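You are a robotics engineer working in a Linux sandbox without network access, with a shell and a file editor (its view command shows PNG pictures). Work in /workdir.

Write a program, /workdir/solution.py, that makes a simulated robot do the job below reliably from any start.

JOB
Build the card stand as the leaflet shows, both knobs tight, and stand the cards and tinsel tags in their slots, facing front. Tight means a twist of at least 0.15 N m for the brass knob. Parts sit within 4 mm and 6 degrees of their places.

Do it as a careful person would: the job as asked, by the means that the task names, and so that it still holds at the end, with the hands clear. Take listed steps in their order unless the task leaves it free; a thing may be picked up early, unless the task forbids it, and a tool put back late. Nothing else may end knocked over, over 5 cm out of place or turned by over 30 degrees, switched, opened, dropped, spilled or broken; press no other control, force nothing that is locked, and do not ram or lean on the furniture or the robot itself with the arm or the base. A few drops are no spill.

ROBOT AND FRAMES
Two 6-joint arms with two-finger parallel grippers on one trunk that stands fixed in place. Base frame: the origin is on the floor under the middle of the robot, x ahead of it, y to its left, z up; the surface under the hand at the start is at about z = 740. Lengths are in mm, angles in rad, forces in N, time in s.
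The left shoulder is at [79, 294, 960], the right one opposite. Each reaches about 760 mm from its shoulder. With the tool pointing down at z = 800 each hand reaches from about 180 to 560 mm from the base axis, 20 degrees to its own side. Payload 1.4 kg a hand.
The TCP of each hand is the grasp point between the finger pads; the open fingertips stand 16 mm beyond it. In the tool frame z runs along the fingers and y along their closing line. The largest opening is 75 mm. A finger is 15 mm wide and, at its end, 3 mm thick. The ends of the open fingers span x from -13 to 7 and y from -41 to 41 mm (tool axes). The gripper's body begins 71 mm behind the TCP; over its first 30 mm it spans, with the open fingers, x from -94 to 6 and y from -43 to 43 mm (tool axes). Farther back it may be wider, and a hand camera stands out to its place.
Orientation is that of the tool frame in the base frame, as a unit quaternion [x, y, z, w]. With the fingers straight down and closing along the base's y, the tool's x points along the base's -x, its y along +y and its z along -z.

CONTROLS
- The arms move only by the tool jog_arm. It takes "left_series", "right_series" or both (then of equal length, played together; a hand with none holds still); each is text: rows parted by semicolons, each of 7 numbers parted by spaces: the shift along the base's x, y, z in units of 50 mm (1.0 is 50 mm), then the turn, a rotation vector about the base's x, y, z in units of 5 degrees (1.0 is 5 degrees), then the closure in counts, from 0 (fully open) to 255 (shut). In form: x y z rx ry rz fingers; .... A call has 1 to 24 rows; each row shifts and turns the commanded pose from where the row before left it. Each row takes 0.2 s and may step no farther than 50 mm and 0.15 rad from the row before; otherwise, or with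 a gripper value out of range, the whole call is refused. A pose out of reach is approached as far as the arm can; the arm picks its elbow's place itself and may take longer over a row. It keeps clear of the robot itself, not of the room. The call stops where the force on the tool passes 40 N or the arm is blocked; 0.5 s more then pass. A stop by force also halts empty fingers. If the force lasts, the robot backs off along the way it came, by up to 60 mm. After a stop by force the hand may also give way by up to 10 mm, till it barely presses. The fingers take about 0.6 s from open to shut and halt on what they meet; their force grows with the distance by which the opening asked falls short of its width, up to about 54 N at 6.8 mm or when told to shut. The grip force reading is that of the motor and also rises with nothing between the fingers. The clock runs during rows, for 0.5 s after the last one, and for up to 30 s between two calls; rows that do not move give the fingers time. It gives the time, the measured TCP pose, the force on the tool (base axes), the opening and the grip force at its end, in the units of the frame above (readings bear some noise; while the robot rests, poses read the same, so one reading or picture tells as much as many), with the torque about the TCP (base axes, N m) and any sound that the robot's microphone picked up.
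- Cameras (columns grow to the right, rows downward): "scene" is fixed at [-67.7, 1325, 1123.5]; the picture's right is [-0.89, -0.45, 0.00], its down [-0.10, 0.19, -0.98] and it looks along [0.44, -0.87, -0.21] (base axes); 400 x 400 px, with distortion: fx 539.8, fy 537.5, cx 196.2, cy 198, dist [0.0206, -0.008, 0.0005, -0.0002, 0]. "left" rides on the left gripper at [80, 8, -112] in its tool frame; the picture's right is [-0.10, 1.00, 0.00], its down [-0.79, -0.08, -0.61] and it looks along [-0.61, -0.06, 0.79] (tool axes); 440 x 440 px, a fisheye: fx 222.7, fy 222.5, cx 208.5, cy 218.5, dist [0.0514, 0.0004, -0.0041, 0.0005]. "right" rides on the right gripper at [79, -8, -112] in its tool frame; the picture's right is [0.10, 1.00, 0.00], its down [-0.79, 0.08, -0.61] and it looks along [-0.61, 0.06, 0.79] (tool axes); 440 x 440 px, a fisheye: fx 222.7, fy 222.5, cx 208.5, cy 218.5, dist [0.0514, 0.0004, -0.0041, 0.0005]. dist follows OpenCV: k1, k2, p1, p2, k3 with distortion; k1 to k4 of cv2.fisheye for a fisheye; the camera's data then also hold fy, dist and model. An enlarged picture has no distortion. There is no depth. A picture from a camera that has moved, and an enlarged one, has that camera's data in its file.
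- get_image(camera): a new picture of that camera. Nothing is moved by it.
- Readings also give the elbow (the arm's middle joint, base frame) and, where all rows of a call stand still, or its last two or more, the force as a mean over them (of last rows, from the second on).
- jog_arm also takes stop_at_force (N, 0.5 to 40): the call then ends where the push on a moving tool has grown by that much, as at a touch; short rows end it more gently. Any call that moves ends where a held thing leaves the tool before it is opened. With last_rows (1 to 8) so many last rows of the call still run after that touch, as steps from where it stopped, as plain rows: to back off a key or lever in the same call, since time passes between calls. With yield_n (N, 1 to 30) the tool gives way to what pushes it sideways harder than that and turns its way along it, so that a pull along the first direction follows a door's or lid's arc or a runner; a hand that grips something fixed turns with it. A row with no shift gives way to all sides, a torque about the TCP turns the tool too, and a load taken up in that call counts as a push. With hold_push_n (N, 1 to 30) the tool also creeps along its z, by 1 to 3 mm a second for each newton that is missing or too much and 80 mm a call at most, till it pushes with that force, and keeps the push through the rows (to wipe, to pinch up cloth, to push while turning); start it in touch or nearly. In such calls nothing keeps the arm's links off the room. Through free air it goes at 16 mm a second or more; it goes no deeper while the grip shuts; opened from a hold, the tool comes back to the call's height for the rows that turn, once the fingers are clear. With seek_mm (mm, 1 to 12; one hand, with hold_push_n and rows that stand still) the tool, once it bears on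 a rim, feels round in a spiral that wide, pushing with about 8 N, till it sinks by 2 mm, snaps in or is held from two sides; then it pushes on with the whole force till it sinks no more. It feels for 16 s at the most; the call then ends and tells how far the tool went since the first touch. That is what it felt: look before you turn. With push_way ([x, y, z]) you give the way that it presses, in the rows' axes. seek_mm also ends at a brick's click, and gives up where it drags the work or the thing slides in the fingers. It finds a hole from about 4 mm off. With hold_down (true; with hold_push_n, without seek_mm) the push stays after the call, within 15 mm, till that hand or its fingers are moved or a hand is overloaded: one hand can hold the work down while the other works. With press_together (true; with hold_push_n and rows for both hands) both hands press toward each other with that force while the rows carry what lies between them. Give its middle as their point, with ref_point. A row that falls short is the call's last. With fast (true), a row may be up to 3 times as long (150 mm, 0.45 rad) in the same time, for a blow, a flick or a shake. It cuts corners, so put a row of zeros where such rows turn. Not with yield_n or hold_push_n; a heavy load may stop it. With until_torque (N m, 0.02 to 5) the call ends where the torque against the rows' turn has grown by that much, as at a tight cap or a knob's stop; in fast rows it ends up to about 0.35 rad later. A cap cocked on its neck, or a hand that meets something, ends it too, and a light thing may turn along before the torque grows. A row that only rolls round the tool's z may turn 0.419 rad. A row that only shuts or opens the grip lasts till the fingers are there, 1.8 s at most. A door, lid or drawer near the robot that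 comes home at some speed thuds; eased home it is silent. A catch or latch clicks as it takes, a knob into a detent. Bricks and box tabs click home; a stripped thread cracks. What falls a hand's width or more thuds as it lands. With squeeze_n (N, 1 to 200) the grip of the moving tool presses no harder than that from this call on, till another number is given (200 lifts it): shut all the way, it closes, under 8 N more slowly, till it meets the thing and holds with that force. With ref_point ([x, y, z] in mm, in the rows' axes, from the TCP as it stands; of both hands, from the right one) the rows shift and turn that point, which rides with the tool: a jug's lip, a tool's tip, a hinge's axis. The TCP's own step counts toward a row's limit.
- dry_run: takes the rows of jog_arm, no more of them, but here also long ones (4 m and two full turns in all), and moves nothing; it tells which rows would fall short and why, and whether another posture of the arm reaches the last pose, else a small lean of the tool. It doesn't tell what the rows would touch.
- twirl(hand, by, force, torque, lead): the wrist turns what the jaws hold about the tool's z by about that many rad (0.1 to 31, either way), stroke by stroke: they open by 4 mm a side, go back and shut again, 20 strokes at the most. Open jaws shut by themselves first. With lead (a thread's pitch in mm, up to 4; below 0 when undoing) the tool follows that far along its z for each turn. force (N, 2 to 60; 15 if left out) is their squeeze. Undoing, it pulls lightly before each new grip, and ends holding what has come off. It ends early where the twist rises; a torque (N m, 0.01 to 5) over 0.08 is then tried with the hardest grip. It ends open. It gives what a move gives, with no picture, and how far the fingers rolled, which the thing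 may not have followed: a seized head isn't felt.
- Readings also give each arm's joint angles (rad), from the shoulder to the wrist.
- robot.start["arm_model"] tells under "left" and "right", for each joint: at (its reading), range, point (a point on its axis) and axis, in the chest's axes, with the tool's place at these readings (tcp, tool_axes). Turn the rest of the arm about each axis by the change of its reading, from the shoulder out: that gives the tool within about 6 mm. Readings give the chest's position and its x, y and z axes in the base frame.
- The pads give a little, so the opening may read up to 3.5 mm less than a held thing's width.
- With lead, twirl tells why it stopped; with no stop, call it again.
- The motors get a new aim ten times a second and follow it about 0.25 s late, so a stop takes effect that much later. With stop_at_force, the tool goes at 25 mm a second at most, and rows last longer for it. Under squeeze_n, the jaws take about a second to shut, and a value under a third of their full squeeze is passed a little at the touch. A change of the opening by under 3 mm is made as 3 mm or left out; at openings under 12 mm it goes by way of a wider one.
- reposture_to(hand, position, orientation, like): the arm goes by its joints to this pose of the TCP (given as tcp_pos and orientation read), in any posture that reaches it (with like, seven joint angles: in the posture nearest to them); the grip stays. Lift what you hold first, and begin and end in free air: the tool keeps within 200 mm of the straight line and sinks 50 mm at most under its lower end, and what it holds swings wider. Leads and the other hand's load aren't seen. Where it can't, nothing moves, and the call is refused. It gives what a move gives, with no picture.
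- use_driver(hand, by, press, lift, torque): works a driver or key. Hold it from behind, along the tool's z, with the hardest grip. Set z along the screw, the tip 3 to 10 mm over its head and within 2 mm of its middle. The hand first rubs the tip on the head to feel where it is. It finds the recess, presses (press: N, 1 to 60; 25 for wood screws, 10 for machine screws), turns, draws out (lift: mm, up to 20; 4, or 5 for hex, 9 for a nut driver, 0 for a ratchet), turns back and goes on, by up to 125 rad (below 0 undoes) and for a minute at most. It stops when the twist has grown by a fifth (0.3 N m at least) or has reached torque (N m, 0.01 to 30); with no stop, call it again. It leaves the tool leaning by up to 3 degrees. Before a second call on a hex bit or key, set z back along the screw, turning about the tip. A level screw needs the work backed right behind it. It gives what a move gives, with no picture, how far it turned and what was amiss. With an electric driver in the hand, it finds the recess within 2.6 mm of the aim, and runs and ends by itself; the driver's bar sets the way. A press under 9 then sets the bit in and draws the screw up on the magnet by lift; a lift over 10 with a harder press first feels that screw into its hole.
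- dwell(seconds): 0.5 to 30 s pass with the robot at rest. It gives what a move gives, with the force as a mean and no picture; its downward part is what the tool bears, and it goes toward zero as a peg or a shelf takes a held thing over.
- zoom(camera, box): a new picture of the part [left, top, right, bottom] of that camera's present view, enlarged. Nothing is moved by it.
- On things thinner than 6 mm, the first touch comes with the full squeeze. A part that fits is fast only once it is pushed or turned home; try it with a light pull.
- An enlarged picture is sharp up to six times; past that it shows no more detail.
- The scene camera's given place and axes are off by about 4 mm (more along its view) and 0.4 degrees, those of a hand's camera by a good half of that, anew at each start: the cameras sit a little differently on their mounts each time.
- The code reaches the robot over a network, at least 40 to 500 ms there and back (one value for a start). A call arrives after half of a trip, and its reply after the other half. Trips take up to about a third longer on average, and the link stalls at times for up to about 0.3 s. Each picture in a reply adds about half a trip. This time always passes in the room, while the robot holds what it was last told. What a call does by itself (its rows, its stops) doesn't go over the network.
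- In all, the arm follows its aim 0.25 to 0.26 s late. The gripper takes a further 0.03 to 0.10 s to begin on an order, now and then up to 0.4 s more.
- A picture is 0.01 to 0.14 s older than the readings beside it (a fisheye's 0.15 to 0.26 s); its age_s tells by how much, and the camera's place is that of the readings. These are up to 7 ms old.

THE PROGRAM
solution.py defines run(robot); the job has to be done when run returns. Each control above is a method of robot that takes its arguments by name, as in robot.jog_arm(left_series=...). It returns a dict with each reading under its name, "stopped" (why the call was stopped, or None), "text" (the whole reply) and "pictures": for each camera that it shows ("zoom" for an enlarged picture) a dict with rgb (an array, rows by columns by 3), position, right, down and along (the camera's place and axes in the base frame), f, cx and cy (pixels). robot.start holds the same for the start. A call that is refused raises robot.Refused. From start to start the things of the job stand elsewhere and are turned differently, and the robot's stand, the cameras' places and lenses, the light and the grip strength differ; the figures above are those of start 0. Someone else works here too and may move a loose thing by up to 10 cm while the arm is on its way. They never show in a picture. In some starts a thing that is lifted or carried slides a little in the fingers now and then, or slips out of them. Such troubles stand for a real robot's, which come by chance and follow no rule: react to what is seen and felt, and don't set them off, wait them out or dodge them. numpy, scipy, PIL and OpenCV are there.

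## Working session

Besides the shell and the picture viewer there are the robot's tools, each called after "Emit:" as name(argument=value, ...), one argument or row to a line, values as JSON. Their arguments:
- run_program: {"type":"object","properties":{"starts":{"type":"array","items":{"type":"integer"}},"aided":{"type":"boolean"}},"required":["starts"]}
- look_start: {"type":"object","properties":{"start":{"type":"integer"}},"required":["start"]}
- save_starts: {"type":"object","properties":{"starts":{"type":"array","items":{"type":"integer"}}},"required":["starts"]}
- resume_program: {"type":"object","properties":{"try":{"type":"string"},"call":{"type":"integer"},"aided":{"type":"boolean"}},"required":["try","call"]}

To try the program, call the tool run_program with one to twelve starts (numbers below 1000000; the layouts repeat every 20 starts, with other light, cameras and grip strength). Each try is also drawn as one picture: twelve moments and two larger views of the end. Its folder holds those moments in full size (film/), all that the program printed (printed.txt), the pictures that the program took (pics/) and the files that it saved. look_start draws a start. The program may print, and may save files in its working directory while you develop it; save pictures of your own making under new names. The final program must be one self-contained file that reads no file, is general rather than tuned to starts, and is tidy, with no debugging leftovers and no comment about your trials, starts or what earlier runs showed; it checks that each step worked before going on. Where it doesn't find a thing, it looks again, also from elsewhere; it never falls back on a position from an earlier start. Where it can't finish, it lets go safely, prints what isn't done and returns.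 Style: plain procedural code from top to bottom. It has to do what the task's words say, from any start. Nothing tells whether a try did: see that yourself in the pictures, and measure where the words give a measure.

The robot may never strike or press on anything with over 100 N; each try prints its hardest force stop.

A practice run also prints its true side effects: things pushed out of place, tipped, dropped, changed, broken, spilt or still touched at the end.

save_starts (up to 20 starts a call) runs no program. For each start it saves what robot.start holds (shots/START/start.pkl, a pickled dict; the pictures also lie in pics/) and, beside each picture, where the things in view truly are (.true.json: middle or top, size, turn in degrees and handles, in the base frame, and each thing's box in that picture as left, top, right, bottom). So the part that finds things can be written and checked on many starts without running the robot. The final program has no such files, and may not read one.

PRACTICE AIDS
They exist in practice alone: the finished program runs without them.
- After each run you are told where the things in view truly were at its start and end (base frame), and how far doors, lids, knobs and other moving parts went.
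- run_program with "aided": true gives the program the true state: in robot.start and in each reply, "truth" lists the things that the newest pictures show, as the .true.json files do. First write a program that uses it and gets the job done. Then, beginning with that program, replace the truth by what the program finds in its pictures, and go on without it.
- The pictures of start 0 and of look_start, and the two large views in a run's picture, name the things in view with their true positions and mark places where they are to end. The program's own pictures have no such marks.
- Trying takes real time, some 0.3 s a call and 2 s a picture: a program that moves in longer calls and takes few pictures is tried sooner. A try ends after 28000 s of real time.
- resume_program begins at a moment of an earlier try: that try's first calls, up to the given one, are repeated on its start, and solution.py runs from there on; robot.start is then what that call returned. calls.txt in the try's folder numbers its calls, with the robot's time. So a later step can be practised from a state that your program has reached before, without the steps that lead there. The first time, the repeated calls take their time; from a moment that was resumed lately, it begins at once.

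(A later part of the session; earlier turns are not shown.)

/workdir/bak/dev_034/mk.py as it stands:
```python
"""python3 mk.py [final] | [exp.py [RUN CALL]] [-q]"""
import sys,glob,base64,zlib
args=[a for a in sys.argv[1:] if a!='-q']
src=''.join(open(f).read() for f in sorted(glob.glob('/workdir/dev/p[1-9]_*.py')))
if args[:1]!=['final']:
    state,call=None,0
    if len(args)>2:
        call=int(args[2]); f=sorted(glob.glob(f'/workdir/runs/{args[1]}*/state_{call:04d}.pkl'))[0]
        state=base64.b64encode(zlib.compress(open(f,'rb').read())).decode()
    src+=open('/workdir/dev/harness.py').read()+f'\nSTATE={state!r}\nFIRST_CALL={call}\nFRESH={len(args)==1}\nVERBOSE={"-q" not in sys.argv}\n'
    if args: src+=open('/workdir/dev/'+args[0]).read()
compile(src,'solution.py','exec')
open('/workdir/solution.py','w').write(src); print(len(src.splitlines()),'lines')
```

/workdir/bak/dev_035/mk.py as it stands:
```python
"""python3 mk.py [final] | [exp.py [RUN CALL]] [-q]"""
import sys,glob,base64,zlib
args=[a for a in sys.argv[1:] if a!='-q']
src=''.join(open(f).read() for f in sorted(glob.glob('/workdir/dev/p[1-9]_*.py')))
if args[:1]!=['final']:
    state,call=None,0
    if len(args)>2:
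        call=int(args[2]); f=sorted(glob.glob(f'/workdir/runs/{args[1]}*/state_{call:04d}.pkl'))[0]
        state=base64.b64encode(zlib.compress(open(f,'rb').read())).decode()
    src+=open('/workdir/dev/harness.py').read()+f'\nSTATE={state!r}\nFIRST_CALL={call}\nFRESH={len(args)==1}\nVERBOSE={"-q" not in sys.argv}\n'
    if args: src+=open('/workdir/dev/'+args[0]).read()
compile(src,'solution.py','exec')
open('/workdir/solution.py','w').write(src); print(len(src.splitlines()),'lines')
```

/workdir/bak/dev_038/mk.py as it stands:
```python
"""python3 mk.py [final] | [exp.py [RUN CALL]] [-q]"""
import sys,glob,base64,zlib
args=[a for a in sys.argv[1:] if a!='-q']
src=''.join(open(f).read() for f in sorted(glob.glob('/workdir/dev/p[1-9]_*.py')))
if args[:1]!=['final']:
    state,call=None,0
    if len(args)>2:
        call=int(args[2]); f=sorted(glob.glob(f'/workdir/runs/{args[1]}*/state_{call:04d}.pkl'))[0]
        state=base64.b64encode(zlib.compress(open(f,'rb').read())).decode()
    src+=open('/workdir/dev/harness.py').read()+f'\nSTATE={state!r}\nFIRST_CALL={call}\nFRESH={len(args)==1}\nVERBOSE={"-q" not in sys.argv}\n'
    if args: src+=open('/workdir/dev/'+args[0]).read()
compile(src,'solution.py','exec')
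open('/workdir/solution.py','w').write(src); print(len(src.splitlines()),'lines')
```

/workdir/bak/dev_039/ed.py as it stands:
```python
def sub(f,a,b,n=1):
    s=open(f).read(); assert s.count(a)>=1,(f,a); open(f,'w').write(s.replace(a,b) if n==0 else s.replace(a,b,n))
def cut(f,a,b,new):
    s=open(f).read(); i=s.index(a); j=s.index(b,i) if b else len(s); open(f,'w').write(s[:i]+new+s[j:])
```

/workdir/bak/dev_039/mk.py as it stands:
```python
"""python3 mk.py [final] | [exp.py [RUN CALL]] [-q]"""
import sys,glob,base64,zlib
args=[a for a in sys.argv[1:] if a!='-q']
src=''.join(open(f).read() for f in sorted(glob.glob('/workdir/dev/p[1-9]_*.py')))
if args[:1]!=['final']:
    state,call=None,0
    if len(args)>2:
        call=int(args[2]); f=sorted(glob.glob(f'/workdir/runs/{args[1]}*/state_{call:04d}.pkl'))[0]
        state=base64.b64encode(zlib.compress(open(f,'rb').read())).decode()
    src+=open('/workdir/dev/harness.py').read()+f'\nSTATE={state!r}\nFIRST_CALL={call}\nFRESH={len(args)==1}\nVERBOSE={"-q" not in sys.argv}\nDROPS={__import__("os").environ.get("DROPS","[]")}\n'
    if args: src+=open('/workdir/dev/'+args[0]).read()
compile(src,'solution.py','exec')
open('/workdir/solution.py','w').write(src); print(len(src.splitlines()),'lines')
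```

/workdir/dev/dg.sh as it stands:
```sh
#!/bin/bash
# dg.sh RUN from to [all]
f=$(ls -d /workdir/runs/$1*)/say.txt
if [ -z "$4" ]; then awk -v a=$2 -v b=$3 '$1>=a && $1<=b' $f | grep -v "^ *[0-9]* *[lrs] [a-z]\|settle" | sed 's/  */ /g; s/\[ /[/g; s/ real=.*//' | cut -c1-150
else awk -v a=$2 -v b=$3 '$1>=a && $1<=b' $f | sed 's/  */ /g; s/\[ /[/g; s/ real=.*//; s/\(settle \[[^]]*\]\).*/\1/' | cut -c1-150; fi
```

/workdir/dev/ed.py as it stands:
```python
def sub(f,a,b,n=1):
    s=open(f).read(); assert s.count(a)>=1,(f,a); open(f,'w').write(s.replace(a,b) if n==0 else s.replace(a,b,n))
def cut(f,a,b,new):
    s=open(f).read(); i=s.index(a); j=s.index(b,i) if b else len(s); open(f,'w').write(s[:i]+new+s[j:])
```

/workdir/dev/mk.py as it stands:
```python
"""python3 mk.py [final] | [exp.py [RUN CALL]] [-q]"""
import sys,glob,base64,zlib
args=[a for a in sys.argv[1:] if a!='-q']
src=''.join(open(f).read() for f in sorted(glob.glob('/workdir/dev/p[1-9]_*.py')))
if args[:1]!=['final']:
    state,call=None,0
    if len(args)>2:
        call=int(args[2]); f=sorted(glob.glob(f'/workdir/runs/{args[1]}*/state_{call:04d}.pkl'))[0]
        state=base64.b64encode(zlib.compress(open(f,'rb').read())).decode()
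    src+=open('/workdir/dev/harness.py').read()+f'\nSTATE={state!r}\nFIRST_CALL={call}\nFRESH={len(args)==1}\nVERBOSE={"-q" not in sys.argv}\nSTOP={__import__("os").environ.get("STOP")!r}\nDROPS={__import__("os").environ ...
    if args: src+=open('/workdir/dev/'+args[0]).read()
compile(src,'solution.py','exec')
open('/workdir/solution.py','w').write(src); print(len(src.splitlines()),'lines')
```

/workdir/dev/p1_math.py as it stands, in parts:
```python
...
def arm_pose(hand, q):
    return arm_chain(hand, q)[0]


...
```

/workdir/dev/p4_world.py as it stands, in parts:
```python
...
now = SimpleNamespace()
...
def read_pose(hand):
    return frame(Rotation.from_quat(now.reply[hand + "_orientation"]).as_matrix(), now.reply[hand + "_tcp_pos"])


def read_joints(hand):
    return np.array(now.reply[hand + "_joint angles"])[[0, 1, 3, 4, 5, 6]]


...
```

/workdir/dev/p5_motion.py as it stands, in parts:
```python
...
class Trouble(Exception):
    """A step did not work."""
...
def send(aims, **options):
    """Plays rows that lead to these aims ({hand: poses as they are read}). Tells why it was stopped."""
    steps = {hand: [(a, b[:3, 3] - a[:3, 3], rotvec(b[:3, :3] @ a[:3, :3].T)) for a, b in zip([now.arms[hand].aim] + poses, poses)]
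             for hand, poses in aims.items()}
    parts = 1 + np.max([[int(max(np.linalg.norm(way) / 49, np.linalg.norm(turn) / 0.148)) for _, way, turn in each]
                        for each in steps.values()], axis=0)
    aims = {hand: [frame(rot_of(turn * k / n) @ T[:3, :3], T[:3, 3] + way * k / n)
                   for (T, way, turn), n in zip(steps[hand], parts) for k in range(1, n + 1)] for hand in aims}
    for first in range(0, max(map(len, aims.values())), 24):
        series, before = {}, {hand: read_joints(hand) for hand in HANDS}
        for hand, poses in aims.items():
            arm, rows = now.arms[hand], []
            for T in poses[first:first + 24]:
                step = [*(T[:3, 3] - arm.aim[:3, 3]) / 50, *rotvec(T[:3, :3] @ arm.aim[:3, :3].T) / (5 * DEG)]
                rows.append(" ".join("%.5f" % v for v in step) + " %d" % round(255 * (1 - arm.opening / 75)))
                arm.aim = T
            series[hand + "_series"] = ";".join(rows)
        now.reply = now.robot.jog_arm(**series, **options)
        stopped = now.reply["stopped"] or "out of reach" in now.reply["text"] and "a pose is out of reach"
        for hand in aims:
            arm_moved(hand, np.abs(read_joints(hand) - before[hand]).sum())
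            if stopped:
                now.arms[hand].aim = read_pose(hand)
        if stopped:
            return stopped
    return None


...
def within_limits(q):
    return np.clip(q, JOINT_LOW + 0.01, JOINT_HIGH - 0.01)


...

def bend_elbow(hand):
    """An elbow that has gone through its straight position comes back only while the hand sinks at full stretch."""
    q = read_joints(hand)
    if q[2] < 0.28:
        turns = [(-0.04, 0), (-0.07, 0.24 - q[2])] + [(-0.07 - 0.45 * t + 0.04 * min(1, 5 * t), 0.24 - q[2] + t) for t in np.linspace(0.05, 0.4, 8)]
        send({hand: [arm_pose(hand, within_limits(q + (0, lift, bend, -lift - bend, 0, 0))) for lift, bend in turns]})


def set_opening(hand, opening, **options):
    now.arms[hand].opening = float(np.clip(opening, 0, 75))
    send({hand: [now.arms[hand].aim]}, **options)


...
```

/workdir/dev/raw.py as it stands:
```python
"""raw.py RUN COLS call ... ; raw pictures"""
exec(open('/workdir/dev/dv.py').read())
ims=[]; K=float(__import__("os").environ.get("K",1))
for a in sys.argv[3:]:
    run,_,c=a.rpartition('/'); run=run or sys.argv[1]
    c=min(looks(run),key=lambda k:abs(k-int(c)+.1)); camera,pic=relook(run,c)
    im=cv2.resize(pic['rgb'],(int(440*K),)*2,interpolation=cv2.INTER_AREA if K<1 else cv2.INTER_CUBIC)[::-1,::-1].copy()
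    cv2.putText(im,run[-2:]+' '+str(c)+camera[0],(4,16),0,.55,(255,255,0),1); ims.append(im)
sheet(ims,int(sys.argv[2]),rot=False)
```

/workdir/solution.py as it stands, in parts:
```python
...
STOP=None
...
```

Emit:
resume_program(
  try="040_start11",
  call=172,
)

```text
start 11: the program ran to its end; ended at 377 s after 3 calls; force stops 0; side effects: share side1 is still touched; picture: runs/044_start11/film.png
truly, at the start (base frame, mm): stand base middle [539.0, 119.0, 768.0], turned -100.0 degrees; stepped side middle [349.0, -282.0, 804.0], turned -92.0 degrees; stepped side middle [429.0, -284.0, 804.0], turned -92.0 degrees; red rail middle [478.0, 399.0, 770.0], turned 0.0 degrees; green rail middle [444.0, 518.0, 770.0], turned 173.0 degrees; blue rail middle [478.0, 347.0, 770.0], turned 0.0 degrees; post middle [308.0, 139.0, 753.0], turned 99.0 degrees; post middle [352.0, 145.0, 753.0], turned 99.0 degrees; top bar middle [478.0, 451.0, 767.0], turned 0.0 degrees; tinsel tag middle [373.0, -160.0, 795.0], turned -92.0 degrees; tinsel tag middle [416.0, -161.0, 795.0], turned -92.0 degrees; tinsel tag middle [502.0, -163.0, 795.0], turned -92.0 degrees; tinsel tag middle [588.0, -165.0, 795.0], turned -92.0 degrees; tinsel tag middle [330.0, -158.0, 795.0], turned -92.0 degrees; tinsel tag middle [459.0, -162.0, 795.0], turned -92.0 degrees; tinsel tag middle [545.0, -164.0, 795.0], turned -92.0 degrees
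truly, at the end (base frame, mm): stand base middle [483.0, 119.0, 768.0], turned -91.0 degrees; stepped side middle [467.0, 237.0, 806.0], turned -1.0 degrees; stepped side middle [457.0, 82.0, 917.0], turned 75.0 degrees; red rail middle [478.0, 399.0, 770.0], turned 0.0 degrees; green rail middle [444.0, 518.0, 770.0], turned 173.0 degrees; blue rail middle [478.0, 347.0, 770.0], turned 0.0 degrees; post middle [304.0, 140.0, 753.0], turned 101.0 degrees; post middle [347.0, 144.0, 753.0], turned 101.0 degrees; top bar middle [478.0, 451.0, 767.0], turned 0.0 degrees; tinsel tag middle [373.0, -160.0, 795.0], turned -92.0 degrees; tinsel tag middle [415.0, -161.0, 795.0], turned -92.0 degrees; tinsel tag middle [501.0, -163.0, 795.0], turned -92.0 degrees; tinsel tag middle [587.0, -165.0, 795.0], turned -92.0 degrees; tinsel tag middle [329.0, -158.0, 795.0], turned -92.0 degrees; tinsel tag middle [459.0, -162.0, 795.0], turned -92.0 degrees; tinsel tag middle [544.0, -164.0, 795.0], turned -92.0 degrees
1.2 376.2 [11.6  1.4 13.1] [465.2 102.5 969.2] [ 25.5  28.3 -42.3] None
1.6 377.2 [11.5  1.3 14.4] [444.6  78.2 960.8] [ 68.3  79.2 -14.2] None
```

```bash
cd /workdir/dev; python3 - <<'E'
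from ed import *
cut('p5_motion.py','def bend_elbow','def set_opening','''def bend_elbow(hand):
    """An elbow that has gone through its straight position comes back only while the hand sinks at full stretch."""
    q, stops = read_joints(hand), [(0, 0), (-0.4, 0), (-0.08, 0.17), (-0.3, 0.6)]
    if q[2] < 0.28:
        turns = np.vstack([np.linspace(a, b, 9)[1:] for a, b in zip(stops, stops[1:])])
        send({hand: [arm_pose(hand, within_limits(q + (0, lift, bend, -lift - bend, 0, 0))) for lift, bend in turns]})


''')
E
cat > x1.py <<'E'

def experiment():
    now.reply = now.robot.dwell(seconds=0.5)
    for k in range(2):
        bend_elbow("right")
        print("after", read_joints("right") * 10, read_pose("right")[:3, 3], (read_pose("right") - now.arms["right"].aim)[:3, 3], now.reply["text"][-90:])
E
python3 mk.py x1.py 040_start11 172
```

```text
2527 lines
```

Emit:
resume_program(
  try="040_start11",
  call=172,
)

```text
start 11: the program ran to its end; ended at 380 s after 2 calls; force stops 0; side effects: share side1 is still touched; picture: runs/045_start11/film.png
truly, at the start (base frame, mm): stand base middle [539.0, 119.0, 768.0], turned -100.0 degrees; stepped side middle [349.0, -282.0, 804.0], turned -92.0 degrees; stepped side middle [429.0, -284.0, 804.0], turned -92.0 degrees; red rail middle [478.0, 399.0, 770.0], turned 0.0 degrees; green rail middle [444.0, 518.0, 770.0], turned 173.0 degrees; blue rail middle [478.0, 347.0, 770.0], turned 0.0 degrees; post middle [308.0, 139.0, 753.0], turned 99.0 degrees; post middle [352.0, 145.0, 753.0], turned 99.0 degrees; top bar middle [478.0, 451.0, 767.0], turned 0.0 degrees; tinsel tag middle [373.0, -160.0, 795.0], turned -92.0 degrees; tinsel tag middle [416.0, -161.0, 795.0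], turned -92.0 degrees; tinsel tag middle [502.0, -163.0, 795.0], turned -92.0 degrees; tinsel tag middle [588.0, -165.0, 795.0], turned -92.0 degrees; tinsel tag middle [330.0, -158.0, 795.0], turned -92.0 degrees; tinsel tag middle [459.0, -162.0, 795.0], turned -92.0 degrees; tinsel tag middle [545.0, -164.0, 795.0], turned -92.0 degrees
truly, at the end (base frame, mm): stand base middle [483.0, 119.0, 768.0], turned -91.0 degrees; stepped side middle [467.0, 237.0, 806.0], turned -1.0 degrees; stepped side middle [500.0, 135.0, 939.0], turned 79.0 degrees; red rail middle [478.0, 399.0, 770.0], turned 0.0 degrees; green rail middle [444.0, 518.0, 770.0], turned 173.0 degrees; blue rail middle [478.0, 347.0, 770.0], turned 0.0 degrees; post middle [304.0, 140.0, 753.0], turned 101.0 degrees; post middle [347.0, 144.0, 753.0], turned 101.0 degrees; top bar middle [478.0, 451.0, 767.0], turned 0.0 degrees; tinsel tag middle [373.0, -160.0, 795.0], turned -92.0 degrees; tinsel tag middle [415.0, -161.0, 795.0], turned -92.0 degrees; tinsel tag middle [501.0, -163.0, 795.0], turned -92.0 degrees; tinsel tag middle [587.0, -165.0, 795.0], turned -92.0 degrees; tinsel tag middle [329.0, -158.0, 795.0], turned -92.0 degrees; tinsel tag middle [459.0, -162.0, 795.0], turned -92.0 degrees; tinsel tag middle [544.0, -164.0, 795.0], turned -92.0 degrees
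after [ 8.6  8.7  7.4  8.1 17.1 -5. ] [481.9 122.2 977.6] [ 1.8  0.6 -9.1] .1, 960.1]
chest axes: [[1.0, 0.0, 0.0], [0.0, 1.0, 0.0], [0.0, 0.0, 1.0]]
stops so far: 1
after [ 8.6  8.7  7.4  8.1 17.1 -5. ] [481.9 122.2 977.6] [ 1.8  0.6 -9.1] .1, 960.1]
chest axes: [[1.0, 0.0, 0.0], [0.0, 1.0, 0.0], [0.0, 0.0, 1.0]]
stops so far: 1
```

```bash
cd /workdir/dev; python3 - <<'E'
from ed import *
sub('p5_motion.py','[(0, 0), (-0.4, 0), (-0.08, 0.17), (-0.3, 0.6)]','[(0, 0), (-0.47, 0), (-0.15, 0.17), (-0.39, 0.6)]')
sub('p5_motion.py','''    if stopped:
        raise Trouble(stopped)
''','''    if stopped or read_joints(hand)[2] < 0.2:
        raise Trouble(stopped or "the %s elbow is overstretched" % hand)
''')
E
grep -a "face another" ../runs/039_start*/say.txt | cut -c9-120; for c in $(grep -a "face another" ../runs/039_start8/say.txt | awk '{print $1}'); do ./dg.sh 039_start8 $((c-12)) $((c+14)) all | grep -v settle | head -22; done
```

```text
039_start8/say.txt: 111 TROUBLE red rail the slots of the red rail face another way
039_start8/say.txt: 195 TROUBLE blue rail the slots of the blue rail face another way
 99 glide [-0.5 -54.0 5.7 | 4.7 0.2 0.0] [5.7 15.5] [4.3, 1.9, -0.2]
 100 glide [1.1 -60.9 1.7 | 0.3 -0.1 0.2] [1.7 2.2] [2.9, 2.1, -0.2]
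 101 glide [1.3 0.7 0.2 | 0.0 -0.1 0.4] [0.1 0.2] [0.5, -0.5, 2.2]
 102 r base m0.74 w54.8 c0.69 [-0.9 -0.6 0.1 | -0.0 -0.0 0.2] 
 102 r side 1 m0.88 w33.6 c0.65 [-0.1 0.6 0.2 | 0.6 -0.0 -0.0] 
 103 l base m0.86 w41.6 c0.90 [-0.1 0.0 -0.2 | -0.1 0.1 -0.0] 
 103 l side 1 m0.92 w23.9 c0.87 [-0.3 0.0 0.7 | -0.6 0.0 -0.0] 
 103 seated? side 1 [1.7 0.7 1.0 | -0.0 -0.1 0.3] [1. 0.9]
 107 l base m0.80 w39.5 c0.93 [-0.2 0.1 -0.2 | -0.0 0.1 -0.0] 
 107 l side 1 m0.84 w43.5 c0.85 [-1.2 -0.1 -0.6 | -0.1 0.3 0.4] 
 107 seated? side 1 [0.9 0.7 0.4 | -0.1 -0.1 0.6] [0.5 0.4]
 107 == do_step red rail t=215
 107 refind red rail
 109 l base m0.83 w62.9 c0.70 [-3.5 -1.4 -1.7 | 0.0 0.4 -0.1] 
 111 TROUBLE red rail the slots of the red rail face another way
 111 refind base
 113 l base m0.77 w66.2 c0.79 [-2.2 -2.7 2.1 | -0.3 0.4 -0.3] 
 113 refind red rail
 115 l base m0.89 w56.5 c0.91 [1.0 1.0 -1.2 | 0.1 0.1 0.1] 
 115 l red rail m0.93 w44.6 c0.67 [3.8 3.2 -0.3 | 0.6 -0.2 -0.2] 
 115 == do_step red rail t=232
 115 refind red rail
 184 glide [-0.9 1.1 1.7 | 0.0 0.0 0.0] [1.6 1.8] [0.4, -0.4, 0.9]
 185 glide [0.2 2.2 -0.1 | 0.3 -0.2 -0.0] [-0.6 0.5] [1.4, 0.4, 2.6]
 186 r side 0 m0.78 w 3.9 c0.47 [-0.1 -0.2 -0.2 | 0.0 0.0 -0.0] 
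 186 r side 1 m0.68 w24.5 c0.48 [0.3 0.5 0.3 | 0.1 0.2 -0.1] 
 186 r green rail m0.88 w45.6 c0.52 [0.0 0.1 -0.1 | -0.0 0.0 -0.0] 
 187 l side 0 m0.94 w18.1 c0.86 [0.1 0.1 0.0 | -0.0 0.8 -0.0] 
 187 l side 1 m0.89 w 3.2 c0.84 [-0.0 0.1 0.0 | 0.0 0.0 -0.0] 
 187 l green rail m0.97 w27.9 c0.78 [-0.0 -0.5 -0.1 | -0.0 -0.1 -0.0] 
 187 seated? green rail [0.3 1.3 -0.2 | 0.3 -0.3 0.0] [-0.8 0.4]
 191 l side 0 m0.98 w24.9 c0.85 [-0.4 0.2 -0.1 | -0.0 -0.3 -0.1] 
 191 l side 1 m0.91 w13.7 c0.75 [-0.1 1.0 0.4 | 0.0 -0.1 -0.1] 
 191 l green rail m0.99 w44.9 c0.78 [0.4 -2.3 -1.3 | -0.3 -0.5 -0.3] 
 191 seated? green rail [0.7 -0.7 -1.3 | 0.1 -0.7 -0.2] [-1.4 -1.1]
 191 == do_step blue rail t=408
 191 refind blue rail
 193 l base m0.81 w91.9 c0.52 [-1.0 -0.1 -1.9 | 0.2 0.2 -0.2] 
 195 TROUBLE blue rail the slots of the blue rail face another way
 195 refind base
 197 l base m0.82 w147.7 c0.72 [1.2 2.1 -0.1 | 0.1 0.1 -0.1] 
 197 refind blue rail
 199 l base m0.88 w74.7 c0.51 [-1.6 -2.5 -0.7 | 0.2 -0.1 0.1] 
 199 == do_step blue rail t=426
```

```bash
cd /workdir/dev; rm -rf ../runs/04[1-5]_* ../runs/039_start[0-7]; python3 mk.py; tail -3 ../solution.py; mkdir -p ../bak/dev_046; cp *.py ../bak/dev_046
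```

```text
2521 lines
VERBOSE=True
STOP=None
DROPS=[]
```

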